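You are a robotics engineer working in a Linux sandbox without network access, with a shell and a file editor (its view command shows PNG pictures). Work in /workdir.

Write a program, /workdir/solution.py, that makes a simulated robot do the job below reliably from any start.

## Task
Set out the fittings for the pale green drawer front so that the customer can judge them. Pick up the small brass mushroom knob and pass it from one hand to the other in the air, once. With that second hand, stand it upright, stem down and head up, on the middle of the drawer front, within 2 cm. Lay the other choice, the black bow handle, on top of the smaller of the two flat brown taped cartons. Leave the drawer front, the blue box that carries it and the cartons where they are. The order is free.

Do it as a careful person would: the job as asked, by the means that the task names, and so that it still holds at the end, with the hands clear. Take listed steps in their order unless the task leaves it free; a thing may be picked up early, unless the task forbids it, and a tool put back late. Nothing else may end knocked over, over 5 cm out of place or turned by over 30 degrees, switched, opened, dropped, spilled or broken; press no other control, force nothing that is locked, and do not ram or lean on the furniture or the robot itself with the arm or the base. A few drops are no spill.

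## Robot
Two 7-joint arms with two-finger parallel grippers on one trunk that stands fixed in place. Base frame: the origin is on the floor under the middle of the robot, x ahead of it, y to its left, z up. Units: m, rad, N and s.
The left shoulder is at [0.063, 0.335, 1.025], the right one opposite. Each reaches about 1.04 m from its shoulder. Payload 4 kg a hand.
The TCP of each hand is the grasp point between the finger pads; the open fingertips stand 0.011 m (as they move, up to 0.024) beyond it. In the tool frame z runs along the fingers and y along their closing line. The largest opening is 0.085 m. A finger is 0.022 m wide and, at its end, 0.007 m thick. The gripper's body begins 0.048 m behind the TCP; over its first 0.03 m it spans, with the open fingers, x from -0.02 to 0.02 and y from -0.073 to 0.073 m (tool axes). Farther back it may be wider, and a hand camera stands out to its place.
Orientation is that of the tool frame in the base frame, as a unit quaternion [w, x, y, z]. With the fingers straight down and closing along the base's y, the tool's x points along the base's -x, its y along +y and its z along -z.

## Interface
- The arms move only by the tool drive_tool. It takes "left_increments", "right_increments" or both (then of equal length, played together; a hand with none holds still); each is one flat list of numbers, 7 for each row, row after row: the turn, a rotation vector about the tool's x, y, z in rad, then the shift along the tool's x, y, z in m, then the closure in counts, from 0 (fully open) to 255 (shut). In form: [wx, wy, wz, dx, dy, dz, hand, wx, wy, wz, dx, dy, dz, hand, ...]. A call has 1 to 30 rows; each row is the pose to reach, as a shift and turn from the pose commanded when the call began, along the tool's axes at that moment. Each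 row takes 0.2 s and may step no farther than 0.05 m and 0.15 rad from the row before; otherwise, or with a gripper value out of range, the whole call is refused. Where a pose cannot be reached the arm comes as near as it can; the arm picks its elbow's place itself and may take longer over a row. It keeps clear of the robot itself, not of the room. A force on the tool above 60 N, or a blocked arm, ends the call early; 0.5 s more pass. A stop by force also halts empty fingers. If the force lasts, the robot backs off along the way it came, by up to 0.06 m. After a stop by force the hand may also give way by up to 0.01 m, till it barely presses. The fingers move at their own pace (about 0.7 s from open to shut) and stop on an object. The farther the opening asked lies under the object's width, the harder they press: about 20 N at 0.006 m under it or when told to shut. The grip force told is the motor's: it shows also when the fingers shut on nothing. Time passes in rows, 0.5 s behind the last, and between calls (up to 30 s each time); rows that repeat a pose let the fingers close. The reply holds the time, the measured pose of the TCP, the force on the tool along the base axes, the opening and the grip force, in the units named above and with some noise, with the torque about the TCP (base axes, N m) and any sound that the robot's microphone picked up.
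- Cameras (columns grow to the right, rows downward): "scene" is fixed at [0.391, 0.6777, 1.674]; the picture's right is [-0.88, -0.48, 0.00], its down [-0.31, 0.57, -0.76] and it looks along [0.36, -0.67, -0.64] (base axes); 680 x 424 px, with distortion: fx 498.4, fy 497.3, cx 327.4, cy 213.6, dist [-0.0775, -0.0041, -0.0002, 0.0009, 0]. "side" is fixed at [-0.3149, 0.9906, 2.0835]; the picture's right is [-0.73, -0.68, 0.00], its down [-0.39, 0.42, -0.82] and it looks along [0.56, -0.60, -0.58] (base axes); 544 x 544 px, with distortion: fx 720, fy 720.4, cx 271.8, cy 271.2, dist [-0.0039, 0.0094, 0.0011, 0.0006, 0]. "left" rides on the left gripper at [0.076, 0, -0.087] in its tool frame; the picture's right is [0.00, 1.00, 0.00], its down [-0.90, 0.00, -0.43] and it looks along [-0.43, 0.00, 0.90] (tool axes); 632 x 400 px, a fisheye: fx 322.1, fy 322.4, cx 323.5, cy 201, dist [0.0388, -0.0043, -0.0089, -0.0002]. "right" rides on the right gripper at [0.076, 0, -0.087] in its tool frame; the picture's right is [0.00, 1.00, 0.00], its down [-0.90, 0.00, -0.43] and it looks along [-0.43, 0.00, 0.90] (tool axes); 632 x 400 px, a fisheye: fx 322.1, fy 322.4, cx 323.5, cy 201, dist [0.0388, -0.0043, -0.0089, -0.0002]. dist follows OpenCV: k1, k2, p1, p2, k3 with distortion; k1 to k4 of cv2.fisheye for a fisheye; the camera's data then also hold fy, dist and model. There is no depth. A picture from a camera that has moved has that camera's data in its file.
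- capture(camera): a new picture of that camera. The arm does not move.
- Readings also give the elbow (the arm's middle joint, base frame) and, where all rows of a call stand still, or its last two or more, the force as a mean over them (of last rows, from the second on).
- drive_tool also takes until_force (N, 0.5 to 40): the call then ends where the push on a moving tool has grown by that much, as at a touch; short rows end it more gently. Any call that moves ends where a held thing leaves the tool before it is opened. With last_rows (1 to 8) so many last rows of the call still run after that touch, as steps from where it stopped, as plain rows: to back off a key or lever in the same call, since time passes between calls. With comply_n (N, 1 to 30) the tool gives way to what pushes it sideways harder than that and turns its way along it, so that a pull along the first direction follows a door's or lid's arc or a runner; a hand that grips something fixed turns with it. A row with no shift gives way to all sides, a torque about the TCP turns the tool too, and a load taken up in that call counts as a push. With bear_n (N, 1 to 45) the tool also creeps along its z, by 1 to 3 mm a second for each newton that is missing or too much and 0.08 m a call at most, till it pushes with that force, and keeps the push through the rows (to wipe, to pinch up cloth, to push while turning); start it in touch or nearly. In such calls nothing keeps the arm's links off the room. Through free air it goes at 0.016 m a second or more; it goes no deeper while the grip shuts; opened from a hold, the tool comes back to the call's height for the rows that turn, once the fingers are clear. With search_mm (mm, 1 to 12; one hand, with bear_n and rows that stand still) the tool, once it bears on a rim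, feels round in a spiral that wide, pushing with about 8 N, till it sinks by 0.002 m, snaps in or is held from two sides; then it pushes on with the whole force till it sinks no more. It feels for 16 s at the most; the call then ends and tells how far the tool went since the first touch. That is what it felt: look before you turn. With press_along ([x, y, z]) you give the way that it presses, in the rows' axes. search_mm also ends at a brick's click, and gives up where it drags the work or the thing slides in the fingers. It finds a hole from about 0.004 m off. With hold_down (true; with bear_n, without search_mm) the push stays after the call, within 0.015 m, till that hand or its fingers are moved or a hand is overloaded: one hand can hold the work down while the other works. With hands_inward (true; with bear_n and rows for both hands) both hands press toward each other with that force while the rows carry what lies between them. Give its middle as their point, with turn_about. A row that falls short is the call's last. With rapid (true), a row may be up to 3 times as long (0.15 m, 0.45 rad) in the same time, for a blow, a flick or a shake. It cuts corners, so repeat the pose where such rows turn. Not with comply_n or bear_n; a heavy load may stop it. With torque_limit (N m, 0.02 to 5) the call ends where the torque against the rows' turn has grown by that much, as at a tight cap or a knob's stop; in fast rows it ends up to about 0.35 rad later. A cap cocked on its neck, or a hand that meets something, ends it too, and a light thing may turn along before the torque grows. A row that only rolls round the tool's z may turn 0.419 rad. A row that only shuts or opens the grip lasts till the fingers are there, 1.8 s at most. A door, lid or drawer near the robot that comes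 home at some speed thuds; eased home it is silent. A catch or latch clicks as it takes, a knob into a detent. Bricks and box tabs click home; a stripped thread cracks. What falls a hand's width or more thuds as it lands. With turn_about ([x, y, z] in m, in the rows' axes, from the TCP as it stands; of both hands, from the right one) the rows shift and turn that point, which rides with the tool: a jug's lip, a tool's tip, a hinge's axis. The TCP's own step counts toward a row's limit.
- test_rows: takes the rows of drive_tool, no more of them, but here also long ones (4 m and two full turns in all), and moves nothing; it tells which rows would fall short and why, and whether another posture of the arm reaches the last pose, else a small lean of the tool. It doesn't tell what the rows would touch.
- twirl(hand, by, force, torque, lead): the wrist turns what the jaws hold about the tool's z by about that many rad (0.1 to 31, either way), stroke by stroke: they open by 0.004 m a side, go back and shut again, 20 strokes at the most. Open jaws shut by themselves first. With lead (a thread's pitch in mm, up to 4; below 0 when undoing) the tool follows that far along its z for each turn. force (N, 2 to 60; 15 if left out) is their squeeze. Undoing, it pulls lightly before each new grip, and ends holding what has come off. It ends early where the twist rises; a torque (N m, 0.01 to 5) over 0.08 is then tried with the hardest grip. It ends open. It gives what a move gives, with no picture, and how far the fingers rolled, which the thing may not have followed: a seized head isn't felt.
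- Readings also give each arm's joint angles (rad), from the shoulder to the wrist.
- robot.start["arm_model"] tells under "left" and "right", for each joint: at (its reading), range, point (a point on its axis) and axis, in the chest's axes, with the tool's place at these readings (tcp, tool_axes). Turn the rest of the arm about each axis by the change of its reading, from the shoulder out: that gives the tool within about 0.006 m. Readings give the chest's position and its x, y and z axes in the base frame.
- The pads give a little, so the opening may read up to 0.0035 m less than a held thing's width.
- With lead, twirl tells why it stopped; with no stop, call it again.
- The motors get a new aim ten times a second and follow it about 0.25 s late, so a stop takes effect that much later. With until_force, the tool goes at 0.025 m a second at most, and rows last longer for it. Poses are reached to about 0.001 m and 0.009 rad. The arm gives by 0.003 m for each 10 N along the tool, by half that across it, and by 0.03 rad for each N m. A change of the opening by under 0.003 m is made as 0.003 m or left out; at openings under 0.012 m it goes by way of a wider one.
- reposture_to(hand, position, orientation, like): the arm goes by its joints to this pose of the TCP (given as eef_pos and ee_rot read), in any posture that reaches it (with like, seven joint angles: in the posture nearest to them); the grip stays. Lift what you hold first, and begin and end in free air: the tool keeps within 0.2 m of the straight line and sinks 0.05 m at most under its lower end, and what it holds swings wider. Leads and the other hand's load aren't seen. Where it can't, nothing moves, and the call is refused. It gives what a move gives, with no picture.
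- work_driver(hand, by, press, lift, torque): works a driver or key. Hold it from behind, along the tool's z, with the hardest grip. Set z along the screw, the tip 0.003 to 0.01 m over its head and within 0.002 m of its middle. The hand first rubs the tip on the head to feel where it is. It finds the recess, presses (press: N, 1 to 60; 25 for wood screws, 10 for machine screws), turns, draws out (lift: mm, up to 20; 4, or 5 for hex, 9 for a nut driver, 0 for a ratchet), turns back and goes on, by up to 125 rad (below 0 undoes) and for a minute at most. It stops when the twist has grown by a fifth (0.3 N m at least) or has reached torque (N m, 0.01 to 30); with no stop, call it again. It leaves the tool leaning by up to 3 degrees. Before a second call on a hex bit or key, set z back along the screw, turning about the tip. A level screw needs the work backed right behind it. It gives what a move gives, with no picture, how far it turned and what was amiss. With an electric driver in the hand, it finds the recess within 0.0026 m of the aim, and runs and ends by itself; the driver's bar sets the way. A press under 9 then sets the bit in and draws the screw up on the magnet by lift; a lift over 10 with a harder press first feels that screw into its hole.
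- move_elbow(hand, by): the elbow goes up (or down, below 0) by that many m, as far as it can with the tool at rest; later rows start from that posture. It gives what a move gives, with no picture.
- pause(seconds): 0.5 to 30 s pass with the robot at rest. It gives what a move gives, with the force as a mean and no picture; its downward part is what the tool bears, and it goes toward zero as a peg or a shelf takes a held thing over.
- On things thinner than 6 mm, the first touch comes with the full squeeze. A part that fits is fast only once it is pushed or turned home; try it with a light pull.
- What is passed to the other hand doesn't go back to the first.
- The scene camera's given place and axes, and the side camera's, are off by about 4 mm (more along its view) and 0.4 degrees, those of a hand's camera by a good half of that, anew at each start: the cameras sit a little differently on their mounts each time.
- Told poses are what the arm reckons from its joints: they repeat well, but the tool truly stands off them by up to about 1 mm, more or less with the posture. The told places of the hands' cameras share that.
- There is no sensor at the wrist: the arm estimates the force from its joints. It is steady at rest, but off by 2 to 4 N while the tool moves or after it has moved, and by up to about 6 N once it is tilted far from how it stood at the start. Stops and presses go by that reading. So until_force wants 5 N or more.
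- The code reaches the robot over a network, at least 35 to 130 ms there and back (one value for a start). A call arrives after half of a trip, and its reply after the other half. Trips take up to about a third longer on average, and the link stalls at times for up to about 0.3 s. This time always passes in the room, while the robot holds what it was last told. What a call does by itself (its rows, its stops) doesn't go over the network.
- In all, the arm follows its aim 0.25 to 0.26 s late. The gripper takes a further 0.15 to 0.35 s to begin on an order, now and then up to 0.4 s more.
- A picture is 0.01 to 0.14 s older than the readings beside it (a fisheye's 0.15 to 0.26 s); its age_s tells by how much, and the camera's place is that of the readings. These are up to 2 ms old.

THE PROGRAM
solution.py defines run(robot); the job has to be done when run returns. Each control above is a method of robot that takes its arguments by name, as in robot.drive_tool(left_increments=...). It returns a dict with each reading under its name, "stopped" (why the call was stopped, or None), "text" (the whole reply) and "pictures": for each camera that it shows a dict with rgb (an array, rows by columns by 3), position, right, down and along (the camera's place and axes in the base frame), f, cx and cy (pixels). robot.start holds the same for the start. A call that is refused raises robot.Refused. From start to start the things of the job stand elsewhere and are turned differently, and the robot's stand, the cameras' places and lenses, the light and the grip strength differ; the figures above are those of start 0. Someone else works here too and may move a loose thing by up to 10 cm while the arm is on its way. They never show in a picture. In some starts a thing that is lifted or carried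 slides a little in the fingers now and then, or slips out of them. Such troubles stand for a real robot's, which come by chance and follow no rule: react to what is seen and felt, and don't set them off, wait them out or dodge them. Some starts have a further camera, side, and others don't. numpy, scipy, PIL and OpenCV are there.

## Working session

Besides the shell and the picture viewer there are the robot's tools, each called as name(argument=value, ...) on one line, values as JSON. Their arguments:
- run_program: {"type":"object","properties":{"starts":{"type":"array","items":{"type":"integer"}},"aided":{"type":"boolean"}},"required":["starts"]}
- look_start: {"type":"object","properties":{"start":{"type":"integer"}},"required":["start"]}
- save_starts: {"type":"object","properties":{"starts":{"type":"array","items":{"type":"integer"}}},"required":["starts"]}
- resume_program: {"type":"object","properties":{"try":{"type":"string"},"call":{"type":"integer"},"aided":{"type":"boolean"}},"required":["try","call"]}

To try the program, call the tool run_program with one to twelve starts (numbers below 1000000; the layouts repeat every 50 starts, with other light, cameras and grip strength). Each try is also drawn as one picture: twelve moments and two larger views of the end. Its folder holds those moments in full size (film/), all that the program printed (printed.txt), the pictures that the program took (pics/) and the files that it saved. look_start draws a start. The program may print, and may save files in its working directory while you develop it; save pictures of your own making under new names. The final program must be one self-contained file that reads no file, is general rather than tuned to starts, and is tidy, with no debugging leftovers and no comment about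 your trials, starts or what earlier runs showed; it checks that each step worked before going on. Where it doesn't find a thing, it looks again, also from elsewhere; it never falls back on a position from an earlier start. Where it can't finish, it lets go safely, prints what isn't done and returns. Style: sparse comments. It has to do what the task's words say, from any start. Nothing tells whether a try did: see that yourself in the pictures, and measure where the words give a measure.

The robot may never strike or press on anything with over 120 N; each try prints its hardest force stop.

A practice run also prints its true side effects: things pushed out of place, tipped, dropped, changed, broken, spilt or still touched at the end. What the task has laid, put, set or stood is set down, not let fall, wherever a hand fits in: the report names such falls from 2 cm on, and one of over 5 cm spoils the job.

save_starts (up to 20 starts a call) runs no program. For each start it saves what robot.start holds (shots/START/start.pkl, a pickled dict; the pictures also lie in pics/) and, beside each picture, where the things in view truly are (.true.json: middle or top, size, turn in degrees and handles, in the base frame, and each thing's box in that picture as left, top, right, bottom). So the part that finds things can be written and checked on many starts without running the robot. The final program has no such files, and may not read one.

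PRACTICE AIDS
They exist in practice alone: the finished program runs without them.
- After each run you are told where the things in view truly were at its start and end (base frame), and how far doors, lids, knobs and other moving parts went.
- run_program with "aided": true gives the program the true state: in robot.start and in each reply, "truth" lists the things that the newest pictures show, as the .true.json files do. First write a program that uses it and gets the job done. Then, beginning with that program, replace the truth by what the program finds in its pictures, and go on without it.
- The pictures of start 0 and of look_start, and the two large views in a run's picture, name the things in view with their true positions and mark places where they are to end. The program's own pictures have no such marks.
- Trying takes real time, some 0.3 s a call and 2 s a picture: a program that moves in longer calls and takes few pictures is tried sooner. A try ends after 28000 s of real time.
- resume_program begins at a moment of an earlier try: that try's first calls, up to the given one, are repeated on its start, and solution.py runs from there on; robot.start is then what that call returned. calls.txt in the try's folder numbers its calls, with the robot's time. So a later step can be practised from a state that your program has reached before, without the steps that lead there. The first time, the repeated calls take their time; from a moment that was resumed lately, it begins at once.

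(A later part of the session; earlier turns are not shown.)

```bash
cd /workdir; wc -l src/*.py; cat work/build.sh; ls work; ls runs | tail -20
```

```text
  432 src/a_geometry.py
  414 src/b_vision.py
  327 src/c_plans.py
  240 src/d_arms.py
  365 src/e_job.py
 1778 total
#!/bin/bash
cd /workdir
case $1 in
 truth) cat src/a_geometry.py src/c_plans.py src/d_arms.py src/e_job.py work/truth_eyes.py work/devlog.py > solution.py;;
 dev) cat src/a_geometry.py src/b_vision.py src/c_plans.py src/d_arms.py src/e_job.py $2 work/devlog.py > solution.py;;
 *) cat src/a_geometry.py src/b_vision.py src/c_plans.py src/d_arms.py src/e_job.py > solution.py;;
esac
python3 -c "import ast;ast.parse(open('solution.py').read())" && wc -l solution.py
brief.sh
build.sh
clear.py
clear2.py
crops.py
crops2.py
ctl.py
d29.py
data.py
devlog.py
dig.sh
drop_handle.py
e30.py
e31.py
e32.py
e33.py
e34.py
ed.py
explib.py
geo.py
h.txt
hand.py
hand2.py
hand3.py
k.txt
m1.png
m2.png
mont.py
o1.txt
o2.txt
offline.py
pad.py
padfit.py
padview.py
probe.py
roomov.py
show.sh
src_ctx2
src_ctx3
src_ctx4
src_v016
src_v018
summ.py
t1.py
t10.py
t11.py
t12.py
t13.py
t14.py
t15.py
t16.py
t17.py
t18.py
t19.py
t2.py
t20.py
t21.py
t22.py
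t23.py
t3.py
t30.py
t31.py
t32.py
t33.py
t34.py
t35.py
t36.py
t37.py
t38.py
t4.py
t5.py
t6.py
t7.py
t8.py
t9.py
table.py
tri.py
truth_eyes.py
vis.py
019_start15
019_start17
019_start19
019_start25
019_start27
019_start30
019_start36
019_start37
019_start41
019_start7
019_start8
020_start10
020_start15
020_start17
020_start25
020_start30
020_start37
020_start41
020_start7
020_start8
```

```bash
cd /workdir; cat src/a_geometry.py
```

```text
"""Lays the bow handle on the small carton, passes the brass knob from hand to
hand and stands it on the middle of the drawer front.

The knob is too small for two slanted grips at once. So the first hand takes it
along its axis (if that is out of reach, after standing it on a nearer spot) and
the second hand takes the head crosswise, from the side.
"""
from collections import namedtuple
from functools import lru_cache
from heapq import heappop, heappush
from itertools import cycle, product

import cv2
import numpy as np
from scipy.sparse.csgraph import dijkstra
from scipy.spatial.distance import cdist
from scipy.spatial.transform import Rotation

HANDS = ("left", "right")
X, Y, UP = np.eye(3)

# Sizes of the things and heights of their tops, in m.
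FRONT_SIZE, FRONT_TOP = (0.300, 0.140), 1.067
SMALL_SIZE, SMALL_TOP = (0.262, 0.580), 0.975
LARGE_SIZE, LARGE_TOP = (0.310, 0.660), 0.920
COUNTER_TOP, OVEN_TOP = 0.870, 0.753
BAR_LENGTH, BAR_WIDTH, BAR_HEIGHT, POST_LENGTH = 0.150, 0.009, 0.012, 0.023
# The knob's outline as (radius, height), from the middle of the head's rim.
KNOB_OUTLINE = np.array([(0, 4), (12.8, 4), (15.9, 0), (6.1, -10), (6.1, -18), (9, -22), (0, -22)]) / 1000
KNOB_WIDTH, KNOB_HEIGHT = 0.031, 0.022
LYING_SLOPE = np.radians(17.5)

WRIST_BACK = 0.3095
UPPER_ARM, FOREARM = 0.4208, 0.3143
MAX_REACH, MAX_BEND = 0.733, 1.97
CAMERA_AT = np.array([0.076, 0.0, -0.087])

Pose = namedtuple("Pose", "p R")
Knob = namedtuple("Knob", "head axis")
Handle = namedtuple("Handle", "bar along posts")


class Setback(Exception):
    """A step did not work; it may be tried again."""


def unit(v):
    return v / np.linalg.norm(v, axis=-1, keepdims=True)


def turn(axis, angle):
    x, y, z = axis
    k = np.array([[0, -z, y], [z, 0, -x], [-y, x, 0]])
    return np.eye(3) + np.sin(angle) * k + (1 - np.cos(angle)) * k @ k


def turn_between(a, b):
    """The least rotation that takes direction a to direction b."""
    normal = np.cross(a, b)
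    if np.linalg.norm(normal) < 1e-9:
        return np.eye(3) if a @ b > 0 else turn(Y, np.pi)
    return turn(unit(normal), np.arctan2(np.linalg.norm(normal), a @ b))


def rotvec(R):
    return Rotation.from_matrix(R).as_rotvec()


def heading(v):
    return np.arctan2(v[1], v[0])


def wrapped(angle, period=2 * np.pi):
    return (angle + period / 2) % period - period / 2


def level(angle):
    return np.array([np.cos(angle), np.sin(angle), 0.0])


def degrees(*angles):
    return np.radians(angles)


def aim(azimuth, dip, roll=0.0):
    """Tool axes with the fingers along a compass angle and dip, camera on top."""
    z = level(azimuth) * np.cos(dip) - UP * np.sin(dip)
    y = level(azimuth - np.pi / 2)
    return np.stack([np.cross(y, z), y, z], 1) @ turn(UP, roll)


def pose_at(point, R, in_tool):
    """The pose that brings a point of the tool frame to a point in the room."""
    return Pose(point - R @ in_tool, R)


def shifted(pose, by):
    return Pose(pose.p + by, pose.R)


def backed(pose, by):
    return shifted(pose, -by * pose.R[:, 2])


def blend(a, b, shares):
    turns = Rotation.from_rotvec(np.outer(shares, rotvec(a.R.T @ b.R))).as_matrix()
    return [Pose(a.p + share * (b.p - a.p), a.R @ R) for share, R in zip(shares, turns)]


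def apart(a, b):
    return np.linalg.norm(a.p - b.p), np.linalg.norm(rotvec(a.R.T @ b.R))


def way(poses, step):
    """Steps along straight lines through the poses, without the first."""
    steps = []
    for a, b in zip(poses, poses[1:]):
        distance, angle = apart(a, b)
        n = int(np.ceil(max(distance / step, angle / min(0.12, 6 * step)) - 1e-6))
        steps += blend(a, b, np.arange(1, n + 1) / n) if n else []
    return steps or [poses[-1]]


def box_points(x, y, z, spacing):
    axes = [np.linspace(a, b, max(2, int(np.ceil(abs(b - a) / spacing)) + 1)) for a, b in (x, y, z)]
    grid = np.stack(np.meshgrid(*axes), -1).reshape(-1, 3)
    return grid[np.any((grid == grid.min(0)) | (grid == grid.max(0)), 1)]


def ring_points(outline, n=24):
    a = np.arange(n) * 2 * np.pi / n
    return np.array([(r * np.cos(t), r * np.sin(t), z) for r, z in outline for t in a])


def fingertip(width):
    return np.sqrt(0.0575 ** 2 - (width / 2 - 0.0057) ** 2) - 0.034


def link_points(a, b, half_x):
    """A finger link between two joints given as (y, z)."""
    side = unit(np.array([b[1] - a[1], a[0] - b[0]])) * 0.006
    end = unit(np.subtract(b, a)) * 0.005
    line = np.linspace(a, b, 2 + int(np.linalg.norm(np.subtract(b, a)) / 0.008))
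    rim = np.vstack([line + side, line - side, a - end, b + end])
    return np.array([(x, *yz) for x in (-half_x, 0, half_x) for yz in rim])


def finger_parts(width):
    """Convex parts of the two fingers as points in the tool frame, the pads first."""
    half, tip = width / 2, fingertip(width)
    joint = np.array([half + 0.0075, tip - 0.0445])
    outer, pivot = joint + (0.018, -0.0065), np.array([0.0132, -0.0785])
    crank = np.array([0.0306, -0.0845]) + 0.0318 * level(heading(joint - pivot) - 1.0)[:2]
    parts = [np.vstack([box_points((-0.011, 0.011), (half, half + 0.007), (tip - 0.037, tip), 0.008),
                        box_points((-0.007, 0.007), (half + 0.008, half + 0.013), (tip - 0.037, tip - 0.007), 0.01)]),
             link_points(joint, outer, 0.014), link_points(outer, crank, 0.014),
             link_points(pivot, (joint + pivot) / 2, 0.0195), link_points((joint + pivot) / 2, joint, 0.016)]
    return [part * (1, side, 1) for part in parts for side in (1, -1)]


@lru_cache(None)
def hand_points(width):
    """Points on the finger pads and on the rest of the hand, in the tool frame."""
    fingers = finger_parts(width)
    body = [box_points((-0.02, 0.02), (-0.04, 0.04), (-0.1, -0.07), 0.02),
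            box_points((-0.014, 0.014), (-0.015, 0.015), (-0.07, -0.052), 0.015),
            box_points((-0.055, -0.035), (-0.018, 0.018), (-0.124, -0.086), 0.01),
            box_points((0.06, 0.099), (-0.018, 0.018), (-0.123, -0.086), 0.02),
            box_points((0.04, 0.081), (-0.047, 0.047), (-0.186, -0.134), 0.026),
            ring_points([(0.039, z) for z in np.arange(-0.26, -0.099, 0.02)], 12),
            ring_points([(0.05, z) for z in (-0.28, -0.31, -0.34)], 10)]
    return np.vstack(fingers[:2]), np.vstack(fingers[2:] + body)


def knob_frame(knob):
    return Pose(knob.head, turn_between(UP, knob.axis))


def knob_points(knob, n=12):
    return knob.head + ring_points(KNOB_OUTLINE[[1, 2, 5]], n) @ knob_frame(knob).R.T


def rest_height(axis):
    """How high the middle of the head's rim is when the knob touches a level top."""
    return -knob_points(Knob(np.zeros(3), axis), n=36)[:, 2].min()


def knob_in_tool(knob, pose):
    return Knob(pose.R.T @ (knob.head - pose.p), pose.R.T @ knob.axis)


def knob_in_room(held, pose):
    return Knob(pose.p + pose.R @ held.head, pose.R @ held.axis)


def rim_width(held):
    """The opening of pads that have the knob across the rim of its head."""
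    return KNOB_WIDTH * np.linalg.norm(held.axis[[0, 2]])


def is_lying(knob):
    return abs(knob.axis[2]) < 0.7


def handle_frame(handle):
    return Pose(handle.bar, np.stack([handle.along, handle.posts, np.cross(handle.along, handle.posts)], 1))


def handle_points(handle):
    shape = box_points((-BAR_LENGTH / 2, BAR_LENGTH / 2), (-BAR_WIDTH / 2, BAR_WIDTH / 2 + POST_LENGTH),
                       (-BAR_HEIGHT / 2, BAR_HEIGHT / 2), 0.03)
    return handle.bar + shape @ handle_frame(handle).R.T


def handle_spine(handle):
    """Points on the middle lines of the bar and the posts."""
    bar = handle.bar + np.linspace(-0.07, 0.07, 9)[:, None] * handle.along
    return np.vstack([bar, bar[[0, -1]] + POST_LENGTH * handle.posts])


class Slab:
    """A level box, given by the middle of its top."""

    def __init__(self, top, yaw, size, height, rounding=0.0):
        self.top, self.yaw, self.size, self.height = np.array(top, float), yaw, np.array(size), height
        self.R, self.rounding = turn(UP, yaw), rounding

    def at(self, u, v, z=None):
        p = self.top + self.R @ (u, v, 0.0)
        return p if z is None else np.array([p[0], p[1], z])

    def grid(self, pitch, margin=0.0):
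        """Rows of points that cover the top."""
        us, vs = (np.arange(-half, half, pitch) for half in self.size / 2 + margin)
        return self.top + us[:, None, None] * self.R[:, 0] + vs[:, None] * self.R[:, 1]

    def local(self, points):
        return (points - self.top) @ self.R

    def inset(self, points):
        """How far inside the outline the points are, seen from above."""
        return (self.size / 2 - abs(self.local(points)[..., :2])).min(-1)

    def distance(self, points):
        half = np.r_[self.size, self.height] / 2
        d = abs(self.local(points) + UP * half[2]) - half + self.rounding
        return np.linalg.norm(np.maximum(d, 0), axis=-1) + np.minimum(d.max(-1), 0) - self.rounding

    def hides(self, eye, points):
        """Whether the box stands between an eye and the points."""
        half = np.r_[self.size, self.height] / 2 - self.rounding / 3
        start = self.local(eye) + UP * self.height / 2
        sight = (points - eye) @ self.R + 1e-12
        a, b = (-half - start) / sight, (half - start) / sight
        enter, leave = np.minimum(a, b).max(-1), np.maximum(a, b).min(-1)
        return (0 < enter) & (enter < leave) & (enter < 0.995)


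class Room:
    """The kitchen unit, placed by the drawer front: u runs to the wall, v to the left."""

    def __init__(self, front):
        self.set_front(front)
        at, self.yaw = front.at, front.yaw
        self.small = Slab(at(0.038, 0.017, SMALL_TOP), self.yaw, SMALL_SIZE, 0.055)
        self.large = Slab(at(-0.002, 0.053, LARGE_TOP), self.yaw + 0.03, LARGE_SIZE, 0.05)
        self.counter = Slab(at(-0.11, -0.57, COUNTER_TOP), self.yaw, (0.62, 0.72), COUNTER_TOP)
        self.oven = Slab(at(-0.1, 0.075, OVEN_TOP), self.yaw, (0.59, 0.57), OVEN_TOP)
        self.oven_panel = Slab(at(-0.1, 0.075, 0.768), self.yaw, (0.39, 0.24), 0.015)
        self.fixed = [Slab(at(u, v, z), self.yaw, size, height) for u, v, z, size, height in (
            (-0.43, 0.075, COUNTER_TOP, (0.07, 0.57), 0.87),  # the oven's front
            (-0.11, 0.8, COUNTER_TOP, (0.62, 0.88), 0.87),  # the open cabinet beside it
            (0.44, 0, 2.5, (0.5, 4), 2.5), (0, -1.2, 2.5, (4, 0.5), 2.5),  # walls
            (0.02, 0.4, 2.5, (0.4, 1.9), 1.0), (0.09, -0.8, 1.3, (0.23, 0.33), 0.06))]  # wall cabinets, pipes
        self.loose = {}

    def set_front(self, front):
        self.front = front
        self.box = Slab(front.at(0.02, 0, 1.049), front.yaw, (0.138, 0.21), 0.1, rounding=0.018)

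    def tops(self):
        return [self.front, self.small, self.large, self.counter, self.oven_panel, self.oven]

    def blocks(self):
        """What may hide a thing on a top."""
        return [self.front, self.box, self.small, self.large, self.counter, self.fixed[0]]

    def solids(self):
        return self.tops() + [self.box] + self.fixed + list(self.loose.values())

    def height_under(self, points):
        return np.max([top.top[2] * ((top.inset(points) > 0) & (top.top[2] < points[..., 2] + 0.005)) for top in self.tops()], 0)

    def hazard(self, points, radius):
        """How bad it would be to lose a thing at these points: it falls far, or onto an edge."""
        heights = np.array([self.height_under(points + radius * level(self.yaw + a)) for a in degrees(45, 135, 225, 315)])
        return points[..., 2] - heights.min(0) + np.ptp(heights, axis=0)

    def distance(self, points, most=0.06):
        """The least distance of a set of points from the room."""
        middle = points.mean(0)
        radius = np.linalg.norm(points - middle, axis=1).max()
        near = [s for s in self.solids() if s.distance(middle) < radius + most]
        return min([s.distance(points).min() for s in near] + [most])

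    def gap(self, pose, width, load=None):
        """Clearance of a hand; the pads and what they hold may come closer than the rest."""
        pads, rest = hand_points(width)
        if load is not None:
            pads = np.vstack([pads, load])
        return min(self.distance(pose.p + pads @ pose.R.T) + 0.005, self.distance(pose.p + rest @ pose.R.T))

    def arm_gap(self, chain, joints):
        """How far the middle line of an arm is from the room."""
        return self.distance(chain.links(joints), 0.3)

    def free_radius(self, top, points):
        """How far points on a top are from its edges and from what stands on or over it."""
        others = [s for s in (*self.tops(), self.box, *self.loose.values()) if s.top[2] > top.top[2] + 1e-3]
        flat = [np.linalg.norm(np.maximum(abs(s.local(points)[..., :2]) - s.size / 2, 0), axis=-1) for s in others]
        return np.min([top.inset(points)] + flat, 0)

    def spots(self, top, spacing=0.02):
        us, vs = (np.arange(-s / 2 + 0.01, s / 2, spacing) for s in top.size)
        points = np.array([top.at(u, v) for u in us for v in vs])
        return points, self.free_radius(top, points)


def damped_inverse(J):
    return J.T @ np.linalg.inv(J @ J.T + 1e-4 * np.eye(6))


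class Chain:
    """Kinematics of one arm."""

    EASY = np.array([0, 0.4, 0, 1.4, 0, 0.8, 0])

    def __init__(self, start, hand):
        model = start["arm_model"][hand]
        chest, axes = np.array(start["chest position"]), np.array(start["chest axes"])
        self.zero = np.array(model["at"])
        self.low, self.high = np.array(model["range"]).T
        self.points = chest + np.array(model["point"]) @ axes
        self.axes = unit(np.array(model["axis"]) @ axes)
        self.tool = Pose(chest + np.array(model["tcp"]) @ axes, (np.array(model["tool_axes"]) @ axes).T)
        self.shoulder = self.points[1]

    def forward(self, q):
        R, t, points, axes = np.eye(3), np.zeros(3), [], []
        for point, axis, angle in zip(self.points, self.axes, q - self.zero):
            points.append(R @ point + t)
            axes.append(R @ axis)
            S = turn(axis, angle)
            t, R = t + R @ (point - S @ point), R @ S
        return Pose(R @ self.tool.p + t, R @ self.tool.R), np.array(points), np.array(axes)

    def track(self, q, goal, rounds, elbow_up=False):
        """The least joint motion towards a pose, as the arm itself makes it, and what is left."""
        for _ in range(rounds + 1):
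            pose, points, axes = self.forward(q)
            error = np.r_[goal.p - pose.p, 0.3 * rotvec(goal.R @ pose.R.T)]
            if np.linalg.norm(error) < 3e-4 and not elbow_up:
                break
            J = np.vstack([np.cross(axes, pose.p - points).T, 0.3 * axes.T])
            inverse = damped_inverse(J)
            pinned = np.where(inverse @ error > 0, q >= self.high - 0.03, q <= self.low + 0.03)
            if pinned.any():
                inverse = damped_inverse(J * ~pinned)
            step = inverse @ error
            if elbow_up:
                pull = -q * (0, 0, 0.3, 0, 0.06, 0, 0.03)
                step += pull - inverse @ (J @ pull)
            q = np.clip(q + step / max(1, abs(step).max() / 0.3), self.low + 0.03, self.high - 0.03)
        return q, np.linalg.norm(error)

    def posture(self, goal):
        """An elbow-up posture for a pose, or None."""
        seed = self.EASY.copy()
        seed[0] = heading(self.wrist(goal) - self.shoulder) * np.sign(self.axes[0, 2])
        q, error = self.track(self.track(seed, goal, 25, elbow_up=True)[0], goal, 30)
        return q if error < 1e-3 else None

    def wrist(self, pose):
        return pose.p - WRIST_BACK * pose.R[:, 2]

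    def stretch(self, pose):
        return np.linalg.norm(self.wrist(pose) - self.shoulder)

    def forearm(self, pose):
        """The direction of the forearm with the elbow up."""
        reach = self.wrist(pose) - self.shoulder
        length = min(np.linalg.norm(reach), UPPER_ARM + FOREARM)
        out = reach / length
        cosine = (FOREARM ** 2 + length ** 2 - UPPER_ARM ** 2) / (2 * FOREARM * length)
        return cosine * out - np.sqrt(max(0, 1 - cosine ** 2)) * unit(UP - out * out[2])

    def elbow(self, pose, swivel=0.0):
        """The elbow's place for a pose: at its highest, or swung out from there."""
        reach = self.wrist(pose) - self.shoulder
        return self.shoulder + turn(unit(reach), swivel) @ (reach - FOREARM * self.forearm(pose))

    def bend(self, pose):
        return np.arccos(np.clip(self.forearm(pose) @ pose.R[:, 2], -1, 1))

    def reaches(self, pose):
        return 0.3 < self.stretch(pose) < MAX_REACH and self.bend(pose) < MAX_BEND

    def within_reach(self, pose):
        """The pose itself or, if it is too far, one that leans or lies nearer to the shoulder."""
        for _ in range(15):
            excess = max((self.stretch(pose) - MAX_REACH) / WRIST_BACK, (self.bend(pose) - MAX_BEND) / 2)
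            if excess < 5e-4:
                break
            out = unit(pose.p - self.shoulder)
            if pose.R[2, 2] < -0.85 or pose.R[:, 2] @ out < 0.3:
                pose = Pose(pose.p, turn(unit(np.cross(pose.R[:, 2], out)), min(0.1, excess)) @ pose.R)
            else:
                pose = shifted(pose, -excess * WRIST_BACK * level(heading(out)))
        return pose

    def strain(self, pose):
        """A cost for an arm that is nearly straight or tightly folded."""
        s = self.stretch(pose)
        return max(0, s - 0.7) / 0.03 + max(0, s - 0.728) / 0.004 + max(0, 0.45 - s) / 0.045

    def bearing(self, point):
        return heading(point - self.shoulder)

    def links(self, q):
        """Points on the middle line of the upper arm and the forearm."""
        points = self.forward(q)[1]
        return np.vstack([np.linspace(points[2], points[3], 4), np.linspace(points[3], points[5], 7)])
```

```bash
cd /workdir; cat src/b_vision.py
```

```text
# Seeing

Contour = namedtuple("Contour", "points steps sides")
SLOPE_FLOOR = {"green": 0.02, "yellow": 0.04, "brown": 0.02, "black": 0.08}
OUTLINE_DEPTH = 0.002
SCATTER = np.vstack([np.zeros(6), np.random.default_rng(0).uniform(-1, 1, (255, 6))])


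class View:
    """A picture with its camera; that of a hand also knows where the hand is."""

    def __init__(self, picture, arm=None, mount=None):
        self.eye = np.array(picture["position"], float)
        self.axes = np.stack([picture[name] for name in ("right", "down", "along")], 1)
        self.focal, self.centre = np.array([picture["f"], picture["fy"]]), np.array([picture["cx"], picture["cy"]])
        self.dist, self.fisheye = picture["dist"], picture["model"] == "fisheye"
        self.log = cv2.GaussianBlur(np.log(picture["rgb"].astype(np.float32) + 6), (0, 0), 0.7)
        self.open = np.ones(self.log.shape[:2], np.float32)
        if arm is not None:
            self.pose = pose = arm.pose
            self.eye, self.axes = pose.p + pose.R @ mount.p, pose.R @ mount.R
            for part in finger_parts(arm.width):
                corners = np.rint(self.project(pose.p + part @ pose.R.T)).astype(np.int32)
                cv2.fillConvexPoly(self.open, cv2.convexHull(corners), 0)
        self.open = cv2.erode(self.open, np.ones((5, 5)), borderValue=0)
        red, green, blue = cv2.split(self.log)
        self.tones = {"green": green - np.maximum(red, blue), "yellow": green - blue, "brown": red - green,
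                      "black": -red - np.maximum(red - blue, 0)}
        self.edge_maps = {}

    def project(self, points):
        x, y, z = np.moveaxis((points - self.eye) @ self.axes, -1, 0)
        k = self.dist
        if self.fisheye:
            r = np.hypot(x, y) + 1e-9
            t = np.minimum(np.arctan2(r, z), 1.4)
            scale = t * np.polyval([k[3], k[2], k[1], k[0], 1], t * t) / r
            return np.stack([x * scale, y * scale], -1) * self.focal + self.centre
        z = np.maximum(z, np.hypot(x, y) / 1.3 + 1e-9)
        x, y = x / z, y / z
        r2 = x * x + y * y
        scale = np.polyval([k[4], k[1], k[0], 1], r2) + 2 * (k[2] * y + k[3] * x)
        return np.stack([x * scale + k[3] * r2, y * scale + k[2] * r2], -1) * self.focal + self.centre

    def sample(self, image, points):
        """An image's values at rows of points in the room; zero outside it."""
        return cv2.remap(image, self.project(points).astype(np.float32), None, cv2.INTER_LINEAR)

    def pixels(self, length, at):
        return length * self.focal[0] / np.linalg.norm(at - self.eye)

    def sees(self, points, solids=()):
        seen = self.sample(self.open, np.atleast_2d(points)[None] if points.ndim < 3 else points) > 0.5
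        for solid in solids:
            seen &= ~solid.hides(self.eye, points)
        return seen.reshape(points.shape[:-1])

    def sharp_edges(self, tone):
        """For each pixel its edge's direction as a doubled angle, and the slope of a tone."""
        gx, gy = (cv2.Sobel(self.log, -1, *order) / 8 for order in ((1, 0), (0, 1)))
        turned = np.dstack([(gx * gx - gy * gy).mean(2), (2 * gx * gy).mean(2)])
        strength = np.linalg.norm(turned, axis=2, keepdims=True) ** 0.5
        slope = np.dstack([cv2.Sobel(self.tones[tone], -1, *order) / 8 for order in ((1, 0), (0, 1))])
        slope /= np.linalg.norm(slope, axis=2, keepdims=True) + SLOPE_FLOOR[tone]
        return np.dstack([turned / (strength * (strength + 0.04) + 1e-9), slope]) * self.open[..., None]

    def edges(self, tone, blur=0):
        blur = np.sqrt(2) ** round(2 * np.log2(blur)) if blur > 0.5 else 0
        if (tone, blur) not in self.edge_maps:
            self.edge_maps[tone, blur] = cv2.GaussianBlur(self.edges(tone), (0, 0), blur) if blur else self.sharp_edges(tone)
        return self.edge_maps[tone, blur]

    def support(self, edges, contour, copies):
        """How well each point of moved copies of a contour lies on an edge; and its length in pixels."""
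        along = self.project(contour.points + contour.steps / 2) - self.project(contour.points - contour.steps / 2)
        lengths = np.linalg.norm(along, axis=-1) + 1e-9
        x, y = along[:, 1] / lengths, -along[:, 0] / lengths
        wanted = np.stack([x * x - y * y, 2 * x * y, x * contour.sides, y * contour.sides], -1)
        return (self.sample(edges, copies) * wanted).sum(-1), lengths


def outline_sides(points, steps, outward, eye):
    return np.sign((np.cross(steps, outward) * (points - eye)).sum(-1))


def joined(contours):
    return Contour(*map(np.concatenate, zip(*contours)))


def box_contour(frame, half, eye, spacing):
    """The edges of a box that face an eye."""
    eye_in_box, edges = frame.R.T @ (eye - frame.p), []
    for a, b, c in ((0, 1, 2), (1, 2, 0), (2, 0, 1)):
        n = max(1, round(2 * half[a] / spacing))
        for signs in product((-1, 1), repeat=2):
            outward = np.zeros(3)
            outward[[b, c]] = signs
            facing = (eye_in_box * outward > half).sum()
            if facing:
                steps = np.tile(frame.R[:, a] * 2 * half[a] / n, (n, 1))
                points = frame.p + frame.R @ (outward * half) + steps * (np.arange(n) - (n - 1) / 2)[:, None]
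                edges.append((points, steps, outline_sides(points, steps, frame.R @ outward, eye) * (facing == 1)))
    return joined(edges)


def knob_contour(frame, eye, n=36):
    """The knob's circles and flanks that an eye sees."""
    eye = frame.R.T @ (eye - frame.p)
    rings = ring_points(KNOB_OUTLINE, n).reshape(-1, n, 3)
    flanks, around = np.diff(rings, axis=0), np.cross(UP, ring_points([(2 * np.pi / n, 0)], n))
    normals = unit(np.cross(flanks, around))
    facing = ((eye - rings[:-1]) * normals).sum(-1) > 0
    parts = []
    for k in range(1, len(rings) - 1):
        before, after = facing[k - 1], facing[k]
        seen = before | after if normals[k - 1, 0] @ flanks[k, 0] < 0 else before & after
        parts.append((rings[k][seen], around[seen] * KNOB_OUTLINE[k, 0], (normals[k - 1] + normals[k])[seen], (before != after)[seen]))
        turns = after & ~(np.roll(after, 1) & np.roll(after, -1))
        for share in (0.17, 0.5, 0.83):
            parts.append(((rings[k] + share * flanks[k])[turns], flanks[k][turns] / 3, normals[k][turns], turns[turns]))
    points, steps, outward, is_outline = joined_rows(parts)
    seen = np.ones(len(points), bool)
    for radius, height in KNOB_OUTLINE[[2, 5]]:
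        share = (height - points[:, 2]) / (eye[2] - points[:, 2] + 1e-9)
        within = np.linalg.norm((points + share[:, None] * (eye - points))[:, :2], axis=1) < radius - 0.0002
        seen &= ~(within & (share > 1e-6))
        is_outline &= ~within
    sides = outline_sides(points, steps, outward, eye) * is_outline
    return Contour(frame.p + points[seen] @ frame.R.T, steps[seen] @ frame.R.T, sides[seen])


def joined_rows(parts):
    return map(np.concatenate, zip(*parts))


def settle(views, shape, tone, frame, moves, rounds=7):
    """Moves a shape by ever smaller steps till its contour lies on the edges in the pictures.

    Each row of moves is a shift and a turn in which, and by about which, the frame may be off.
    """
    for scale in 0.6 ** np.arange(rounds):
        steps = scale * SCATTER[:, :len(moves)] @ moves
        turns, scores = Rotation.from_rotvec(steps[:, 3:]).as_matrix(), 0
        for view in views:
            contour = shape(frame, view.eye)
            copies = frame.p + steps[:, None, :3] + (contour.points - frame.p) @ turns.transpose(0, 2, 1)
            blur = view.pixels(0.2 * scale * np.linalg.norm(moves[:, :3], axis=1).max(), frame.p)
            support, lengths = view.support(view.edges(tone, blur), contour, copies)
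            scores = scores + support @ lengths
        best = steps[np.argsort(scores)[-3:]].mean(0)
        frame = Pose(frame.p + best[:3], Rotation.from_rotvec(best[3:]).as_matrix() @ frame.R)
    return frame


def level_moves(shift, spin=0.0):
    return np.array([(shift, 0, 0, 0, 0, 0), (0, shift, 0, 0, 0, 0), (0, 0, 0, 0, 0, spin)])[:3 if spin else 2]


def merit(views, shape, tone, frame, solids=()):
    """The mean support of the part of a contour that is in sight, and that part's share and length in pixels."""
    parts = []
    for view in views:
        contour = shape(frame, view.eye)
        support, lengths = view.support(view.edges(tone), contour, contour.points[None])
        parts.append((support[0], lengths, lengths * view.sees(contour.points, solids)))
    support, lengths, seen = joined_rows(parts)
    return support @ seen / (seen.sum() + 1e-9), seen.sum() / lengths.sum(), seen.sum()


def bar_kernel(size, angle, pitch, offset=0.0):
    """A filter that averages over a turned rectangle, which may be offset sideways."""
    n = int(np.hypot(size[0] / 2, size[1] / 2 + abs(offset)) / pitch) + 1
    u, v = np.mgrid[-n:n + 1, -n:n + 1] * pitch
    inside = (np.clip((size[0] / 2 - abs(u * np.cos(angle) + v * np.sin(angle))) / pitch + 0.5, 0, 1)
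              * np.clip((size[1] / 2 - abs(v * np.cos(angle) - u * np.sin(angle) - offset)) / pitch + 0.5, 0, 1))
    return np.float32(inside / inside.sum())


def peaks(image, least, apart):
    """The cells that top all others near them, the highest first."""
    cells = np.argwhere((image > least) & (image == cv2.dilate(image, np.ones((2 * apart + 1,) * 2))))
    return sorted(map(tuple, cells), key=lambda cell: -image[cell])


def slab_contour(slab, spacing=0.008):
    half = np.r_[slab.size, slab.height] / 2
    return lambda frame, eye: box_contour(Pose(frame.p - half[2] * UP, frame.R), half, eye, spacing)


def fit_slab(view, slab, tone, solids=(), span=0.015):
    """A level box fitted near where it is thought to be, and the evidence for it."""
    shape = slab_contour(slab)
    frame = settle([view], shape, tone, Pose(slab.top, slab.R), level_moves(span, 2 * span / slab.size.max()))
    support, share, length = merit([view], shape, tone, frame, solids)
    return Slab(frame.p, heading(frame.R[:, 0]), slab.size, slab.height), support, share, length


def spot_front(view, pitch=0.005):
    """The greenest rectangle of the drawer front's size, at its height."""
    points = Slab((0.6, 0, FRONT_TOP), 0, (1.4, 2.2), 0).grid(pitch)
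    green = np.clip(view.tones["green"] - np.median(view.tones["green"]), -0.1, 0.1)
    green, (length, width) = view.sample(green * view.open, points), FRONT_SIZE
    angles, fits = np.radians(np.arange(-90, 90, 6)), []
    for angle in angles:
        inside, around = (cv2.filter2D(green, -1, bar_kernel((length + rim, width + rim), angle, pitch)) for rim in (0, 0.05))
        fits.append(inside - around + 0.2 * inside)
    k, *cell = np.unravel_index(np.argmax(fits), np.shape(fits))
    return Slab(points[tuple(cell)], angles[k], FRONT_SIZE, 0.018)


def find_front(views):
    """The drawer front as the view with the most evidence shows it, or None."""
    fits = [fit_slab(view, spot_front(view), "green") for view in views]
    fits = [(support * length, slab) for slab, support, share, length in fits if support > 0.6 and share > 0.4]
    if not fits:
        return None
    slab = max(fits, key=lambda fit: fit[0])[1]
    away = heading(slab.top)
    return Slab(slab.top, away + wrapped(slab.yaw - away, np.pi), slab.size, slab.height)


def measured(view, slab, tone, solids=(), least=0.6):
    """A box where a view shows it; unchanged if the view shows too little of it."""
    fitted, support, share, _ = fit_slab(view, slab, tone, solids)
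    return fitted if support > least and share > 0.5 else slab


def handle_contour(frame, eye):
    """The handle's outline as an eye sees it; its ends count more than the plain bar."""
    eye, (length, width, height) = frame.R.T @ (eye - frame.p), np.array([BAR_LENGTH, BAR_WIDTH, BAR_HEIGHT]) - 0.0014
    boxes = [Slab((0, 0, height / 2), 0, (length, width), height, rounding=0.0003)]
    boxes += [Slab((end * (length / 2 - 0.005), (width + POST_LENGTH) / 2, height / 2), 0, (0.01, POST_LENGTH), height, rounding=0.0003)
              for end in (-1, 1)]
    points, steps, sides = joined(slab_contour(box, 0.004)(Pose(box.top, box.R), eye) for box in boxes)
    at_post = abs(points[:, 0]) > length / 2 - 0.0101
    at_seam = at_post & (abs(points[:, 1] - width / 2) < 1e-4)
    outline = (sides != 0) & ~at_seam & ~np.any([box.hides(eye, 2 * points - eye) for box in boxes], 0)
    steps = steps * np.where(at_post, 2.5, 1)[:, None]
    return Contour(frame.p + points[outline] @ frame.R.T, steps[outline] @ frame.R.T, sides[outline])


def dark_bars(view, room, pitch=0.003):
    """Places and directions of thin dark bars on the tops, the clearest first."""
    angles, found = np.radians(np.arange(0, 180, 5)), []
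    for top in room.tops():
        points = top.grid(pitch, 0.03) + UP * BAR_HEIGHT / 2
        seen = np.float32(view.sees(points, room.blocks()))
        if seen.sum() < 400:
            continue
        dark = view.sample(view.tones["black"], points)
        dark = np.minimum(cv2.morphologyEx(dark, cv2.MORPH_TOPHAT, np.ones((9, 9))), 0.7) * seen
        fits = np.array([cv2.filter2D(dark, -1, bar_kernel((BAR_LENGTH, 0.008), angle, pitch))
                         - np.maximum(*(cv2.filter2D(dark, -1, bar_kernel((0.1, 0.006), angle, pitch, side)) for side in (-0.016, 0.016)))
                         for angle in angles])
        found += [(fits[:, i, j].max(), points[i, j], top.yaw + angles[fits[:, i, j].argmax()]) for i, j in peaks(fits.max(0), 0.15, 10)]
    return [Pose(point, turn(UP, angle)) for _, point, angle in sorted(found, key=lambda f: -f[0])[:4]]


def level_handles(bar, eye):
    """Seeds for the ways in which the handle can rest on a top: flat, on its posts or on its back."""
    for roll in degrees(0, 90, 180, 270):
        R = bar.R @ turn(X, roll)
        rise = -handle_points(Handle(np.zeros(3), R[:, 0], R[:, 1]))[:, 2].min() - BAR_HEIGHT / 2
        yield Pose(bar.p + (eye - bar.p) * rise / (eye - bar.p)[2], R), level_moves(0.012, 0.08)


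def leaning_handles(bars, views):
    """Seeds for a handle at any slope: a bar of the first view, at the depth and slope that the views agree on."""
    eye, found = views[0].eye, []
    slides, depths, slopes = np.mgrid[-0.06:0.061:0.01, 0.6:1.41:0.02, -1.2:1.21:0.08].reshape(3, -1, 1)
    stations = np.linspace(-0.6, 0.6, 21)[:, None] * BAR_LENGTH
    weights = np.where(abs(stations[:, 0]) < BAR_LENGTH / 2, 1, -2)
    darks = [cv2.GaussianBlur(np.minimum(cv2.morphologyEx(view.tones["black"], cv2.MORPH_TOPHAT, np.ones((31, 31))), 0.7) * view.open,
                              (0, 0), 3) for view in views]
    for bar in bars:
        along, middles = bar.R[:, 0], eye + depths * (bar.p + slides * bar.R[:, 0] - eye)
        ways = along * np.cos(slopes) + unit(np.cross(along, np.cross(bar.p - eye, along))) * np.sin(slopes)
        lines = middles[:, None] + stations * ways[:, None]
        scores = sum(view.sample(dark, lines) @ weights for view, dark in zip(views, darks))
        found.append((scores.max(), Pose(middles[scores.argmax()], turn_between(X, ways[scores.argmax()]))))
    for _, (middle, R) in sorted(found, key=lambda f: -f[0])[:2]:
        moves = np.diag([0.01, 0.006, 0.006, 0.5, 0.1, 0.1]) @ np.kron(np.eye(2), R.T)
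        yield from ((Pose(middle, R @ turn(X, roll)), moves) for roll in np.radians(np.arange(0, 360, 45)))


def knob_seeds(view, room, pitch=0.0025):
    """Yellow spots on the tops that are no wider than the knob, the clearest first."""
    disc, found = cv2.getStructuringElement(cv2.MORPH_ELLIPSE, (17, 17)), []
    for top in room.tops():
        points = top.grid(pitch, 0.01) + 0.015 * UP
        spots = cv2.morphologyEx(view.sample(view.tones["yellow"], points), cv2.MORPH_TOPHAT, disc)
        spots = cv2.GaussianBlur(np.float32(spots * view.sees(points, room.blocks())), (0, 0), 0.007 / pitch)
        found += [(spots[cell], points[cell] - 0.015 * UP) for cell in peaks(spots, 0.07, 8)]
    return [point for _, point in sorted(found, key=lambda f: -f[0])[:4]]


def best_fit(views, shape, tone, seeds, solids=()):
    """Settles a shape from each (frame, moves) seed; the fit with the most evidence as (frame, support, share)."""
    def fitted(frame, moves, scale, rounds):
        frame = settle(views, shape, tone, frame, scale * moves, rounds)
        support, share, length = merit(views, shape, tone, frame, solids)
        return (support - 0.35) * length, frame, moves, support, share

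    rough = sorted((fitted(frame, moves, 1, 3) for frame, moves in seeds), key=lambda fit: -fit[0])
    fine = [fitted(frame, moves, 0.4, 6) for _, frame, moves, _, _ in rough[:4]]
    _, frame, _, support, share = max(fine, key=lambda fit: fit[0], default=(0, None, 0, 0, 0))
    return frame, support, share


def resting_knobs(ground):
    """Seeds for the ways in which the knob can rest on a point."""
    lying = [level(a) * np.cos(LYING_SLOPE) + UP * np.sin(LYING_SLOPE) for a in np.radians(np.arange(0, 360, 45))]
    return [(Pose(ground + UP * rest_height(axis) + 0.005 * axis * (1, 1, 0), turn_between(UP, axis)),
             level_moves(0.009, 0.5 * (abs(axis[2]) < 0.7))) for axis in (UP, -UP, *lying)]


def yellowness(view, knob):
    points = knob.head + 0.7 * (knob_points(knob) - knob.head)
    return np.percentile(view.sample(view.tones["yellow"] * view.open, points[None]), 80)


def spot_knob(view, room, guess=None):
    """The knob at rest, near a guess if there is one; None if it isn't seen."""
    if guess is None:
        seeds = [seed for ground in knob_seeds(view, room) for seed in resting_knobs(ground)]
    else:
        seeds = [(knob_frame(guess), level_moves(0.008, 0.3 * is_lying(guess)))]
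        if view.sees(knob_points(guess), room.blocks()).mean() > 0.8:
            seeds += resting_knobs(guess.head - UP * rest_height(guess.axis))
    frame, support, share = best_fit([view], knob_contour, "yellow", seeds, room.blocks())
    if share < (0.4 if guess is None else 0.25):
        return None
    knob = Knob(frame.p, frame.R[:, 2])
    return knob if support > (0.55 if yellowness(view, knob) > 0.45 else 0.72) else None


def spot_held_knob(view, room, guess):
    """The knob between the pads, in the tool frame; it may have slid and rolled there."""
    sight = unit(guess.head - CAMERA_AT)
    across = np.cross(Y, sight)
    moves = np.zeros((6, 6))
    moves[:3, :3] = np.array([0.003 * across, 0.004 * sight, 0.001 * Y]) @ view.pose.R.T
    moves[3:, 3:] = np.diag([0.08, 0.25, 0.08]) @ view.pose.R.T

    def fit(rolls, moves):
        knobs = [Knob(guess.head + slide * across, turn(Y, roll) @ guess.axis)
                 for slide in (-0.009, -0.0045, 0, 0.0045, 0.009) for roll in rolls]
        seeds = [(knob_frame(knob_in_room(knob, view.pose)), moves) for knob in knobs]
        return best_fit([view], knob_contour, "yellow", seeds, room.blocks())

    slid, rolled = fit([0], moves[:3]), fit([-0.5, 0, 0.5], moves)
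    frame, support, share = rolled if rolled[1] > slid[1] + 0.08 else slid
    if support < 0.6 or share < 0.3:
        return None
    head, axis = knob_in_tool(Knob(frame.p, frame.R[:, 2]), view.pose)
    # Depth shows only in the size of the outline, so a small change of it is not believed.
    depth = (head - guess.head) @ sight
    return Knob(head - sight * (depth if abs(depth - OUTLINE_DEPTH) < 0.002 else OUTLINE_DEPTH), axis)


def spot_handle(view, room, guess=None, second=None):
    """The handle, near a guess if there is one; None if it isn't seen. One that leans takes a second view."""
    def fit(seeds):
        return best_fit(views, handle_contour, "black", seeds, room.blocks())

    views = [view, second] if second else [view]
    if guess is not None:
        # From close by the ends may be out of sight, so only the place across the bar is measured.
        moves = np.array([np.r_[0.012 * level(heading(guess.along) + np.pi / 2), 0, 0, 0], np.r_[0, 0, 0, 0.08 * UP]])
        frame, support, share = fit([(handle_frame(guess), moves)])
        clear = support > 0.7 and share > 0.3
    else:
        bars = dark_bars(view, room)
        frame, support, share = fit([seed for bar in bars for seed in level_handles(bar, view.eye)])
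        if second and (leaning := fit(leaning_handles(bars, views)))[1] > support + 0.15:
            frame, support, share = leaning
        clear = support > 0.9 and share > 0.65 or support > 1.15 and share > 0.45
    if not clear:
        return None
    handle = Handle(frame.p, frame.R[:, 0], frame.R[:, 1])
    return handle if min(block.distance(handle_spine(handle)).min() for block in room.blocks()) > -0.004 else None


class Eyes:
    """Knows the cameras, and how far those of the hands sit off their told places."""

    # Edges of a pad, in mm from the middle of its tip, and whether the picture gets darker or lighter across them.
    PAD_EDGES = (((11, 7, -33.6), (11, 7, -11.1), -1), ((11, 1.75, -33.6), (11, 1.75, -4.1), 1),
                 ((11, 2.75, -35.6), (11, 6, -35.6), -1), ((11, 2.75, -1.1), (11, 5, -1.1), 0),
                 ((-8, 0, 1.4), (8, 0, 1.4), 0), ((-10.05, 0, -32.6), (-10.05, 0, -4.1), 0))

    def __init__(self, start, arms):
        self.fixed = [camera for camera in start["pictures"] if camera not in HANDS]
        self.mounts = {arm.hand: self.mount(View(start["pictures"][arm.hand]), arm.pose, arm.width) for arm in arms}

    def mount(self, view, pose, width):
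        """The camera's place in the tool frame that puts the pads where it sees them."""
        tip = np.array([0, width / 2, fingertip(width)])
        lines = np.array([(tip + np.linspace(a, b, 8) / 1000) * (1, side, 1) for side in (1, -1) for a, b, _ in self.PAD_EDGES])
        signs = np.repeat([side * sign for side in (1, -1) for _, _, sign in self.PAD_EDGES], 8)
        lines = pose.p + lines @ pose.R.T
        across = unit(np.gradient(view.project(lines), axis=1)).reshape(-1, 2)[:, ::-1] * (-1, 1)
        slope = np.dstack(np.gradient(view.log.mean(2))[::-1])
        error = np.zeros(3)
        for span, n in ((0.008, 23), (0.001, 7), (0.0003, 5)):
            shifts = error + np.array(list(product(np.linspace(-span, span, n), repeat=3)))
            g = (view.sample(slope, lines.reshape(-1, 3) - (shifts @ pose.R.T)[:, None]) * across).sum(-1)
            error = shifts[((np.sqrt(abs(g) + 0.01) - 0.1) * np.where(signs, signs * np.sign(g), 1)).sum(1).argmax()]
        return Pose(pose.R.T @ (view.eye - pose.p) + error, pose.R.T @ view.axes)

    def hand_view(self, picture, arm):
        return View(picture, arm, self.mounts[arm.hand])
```

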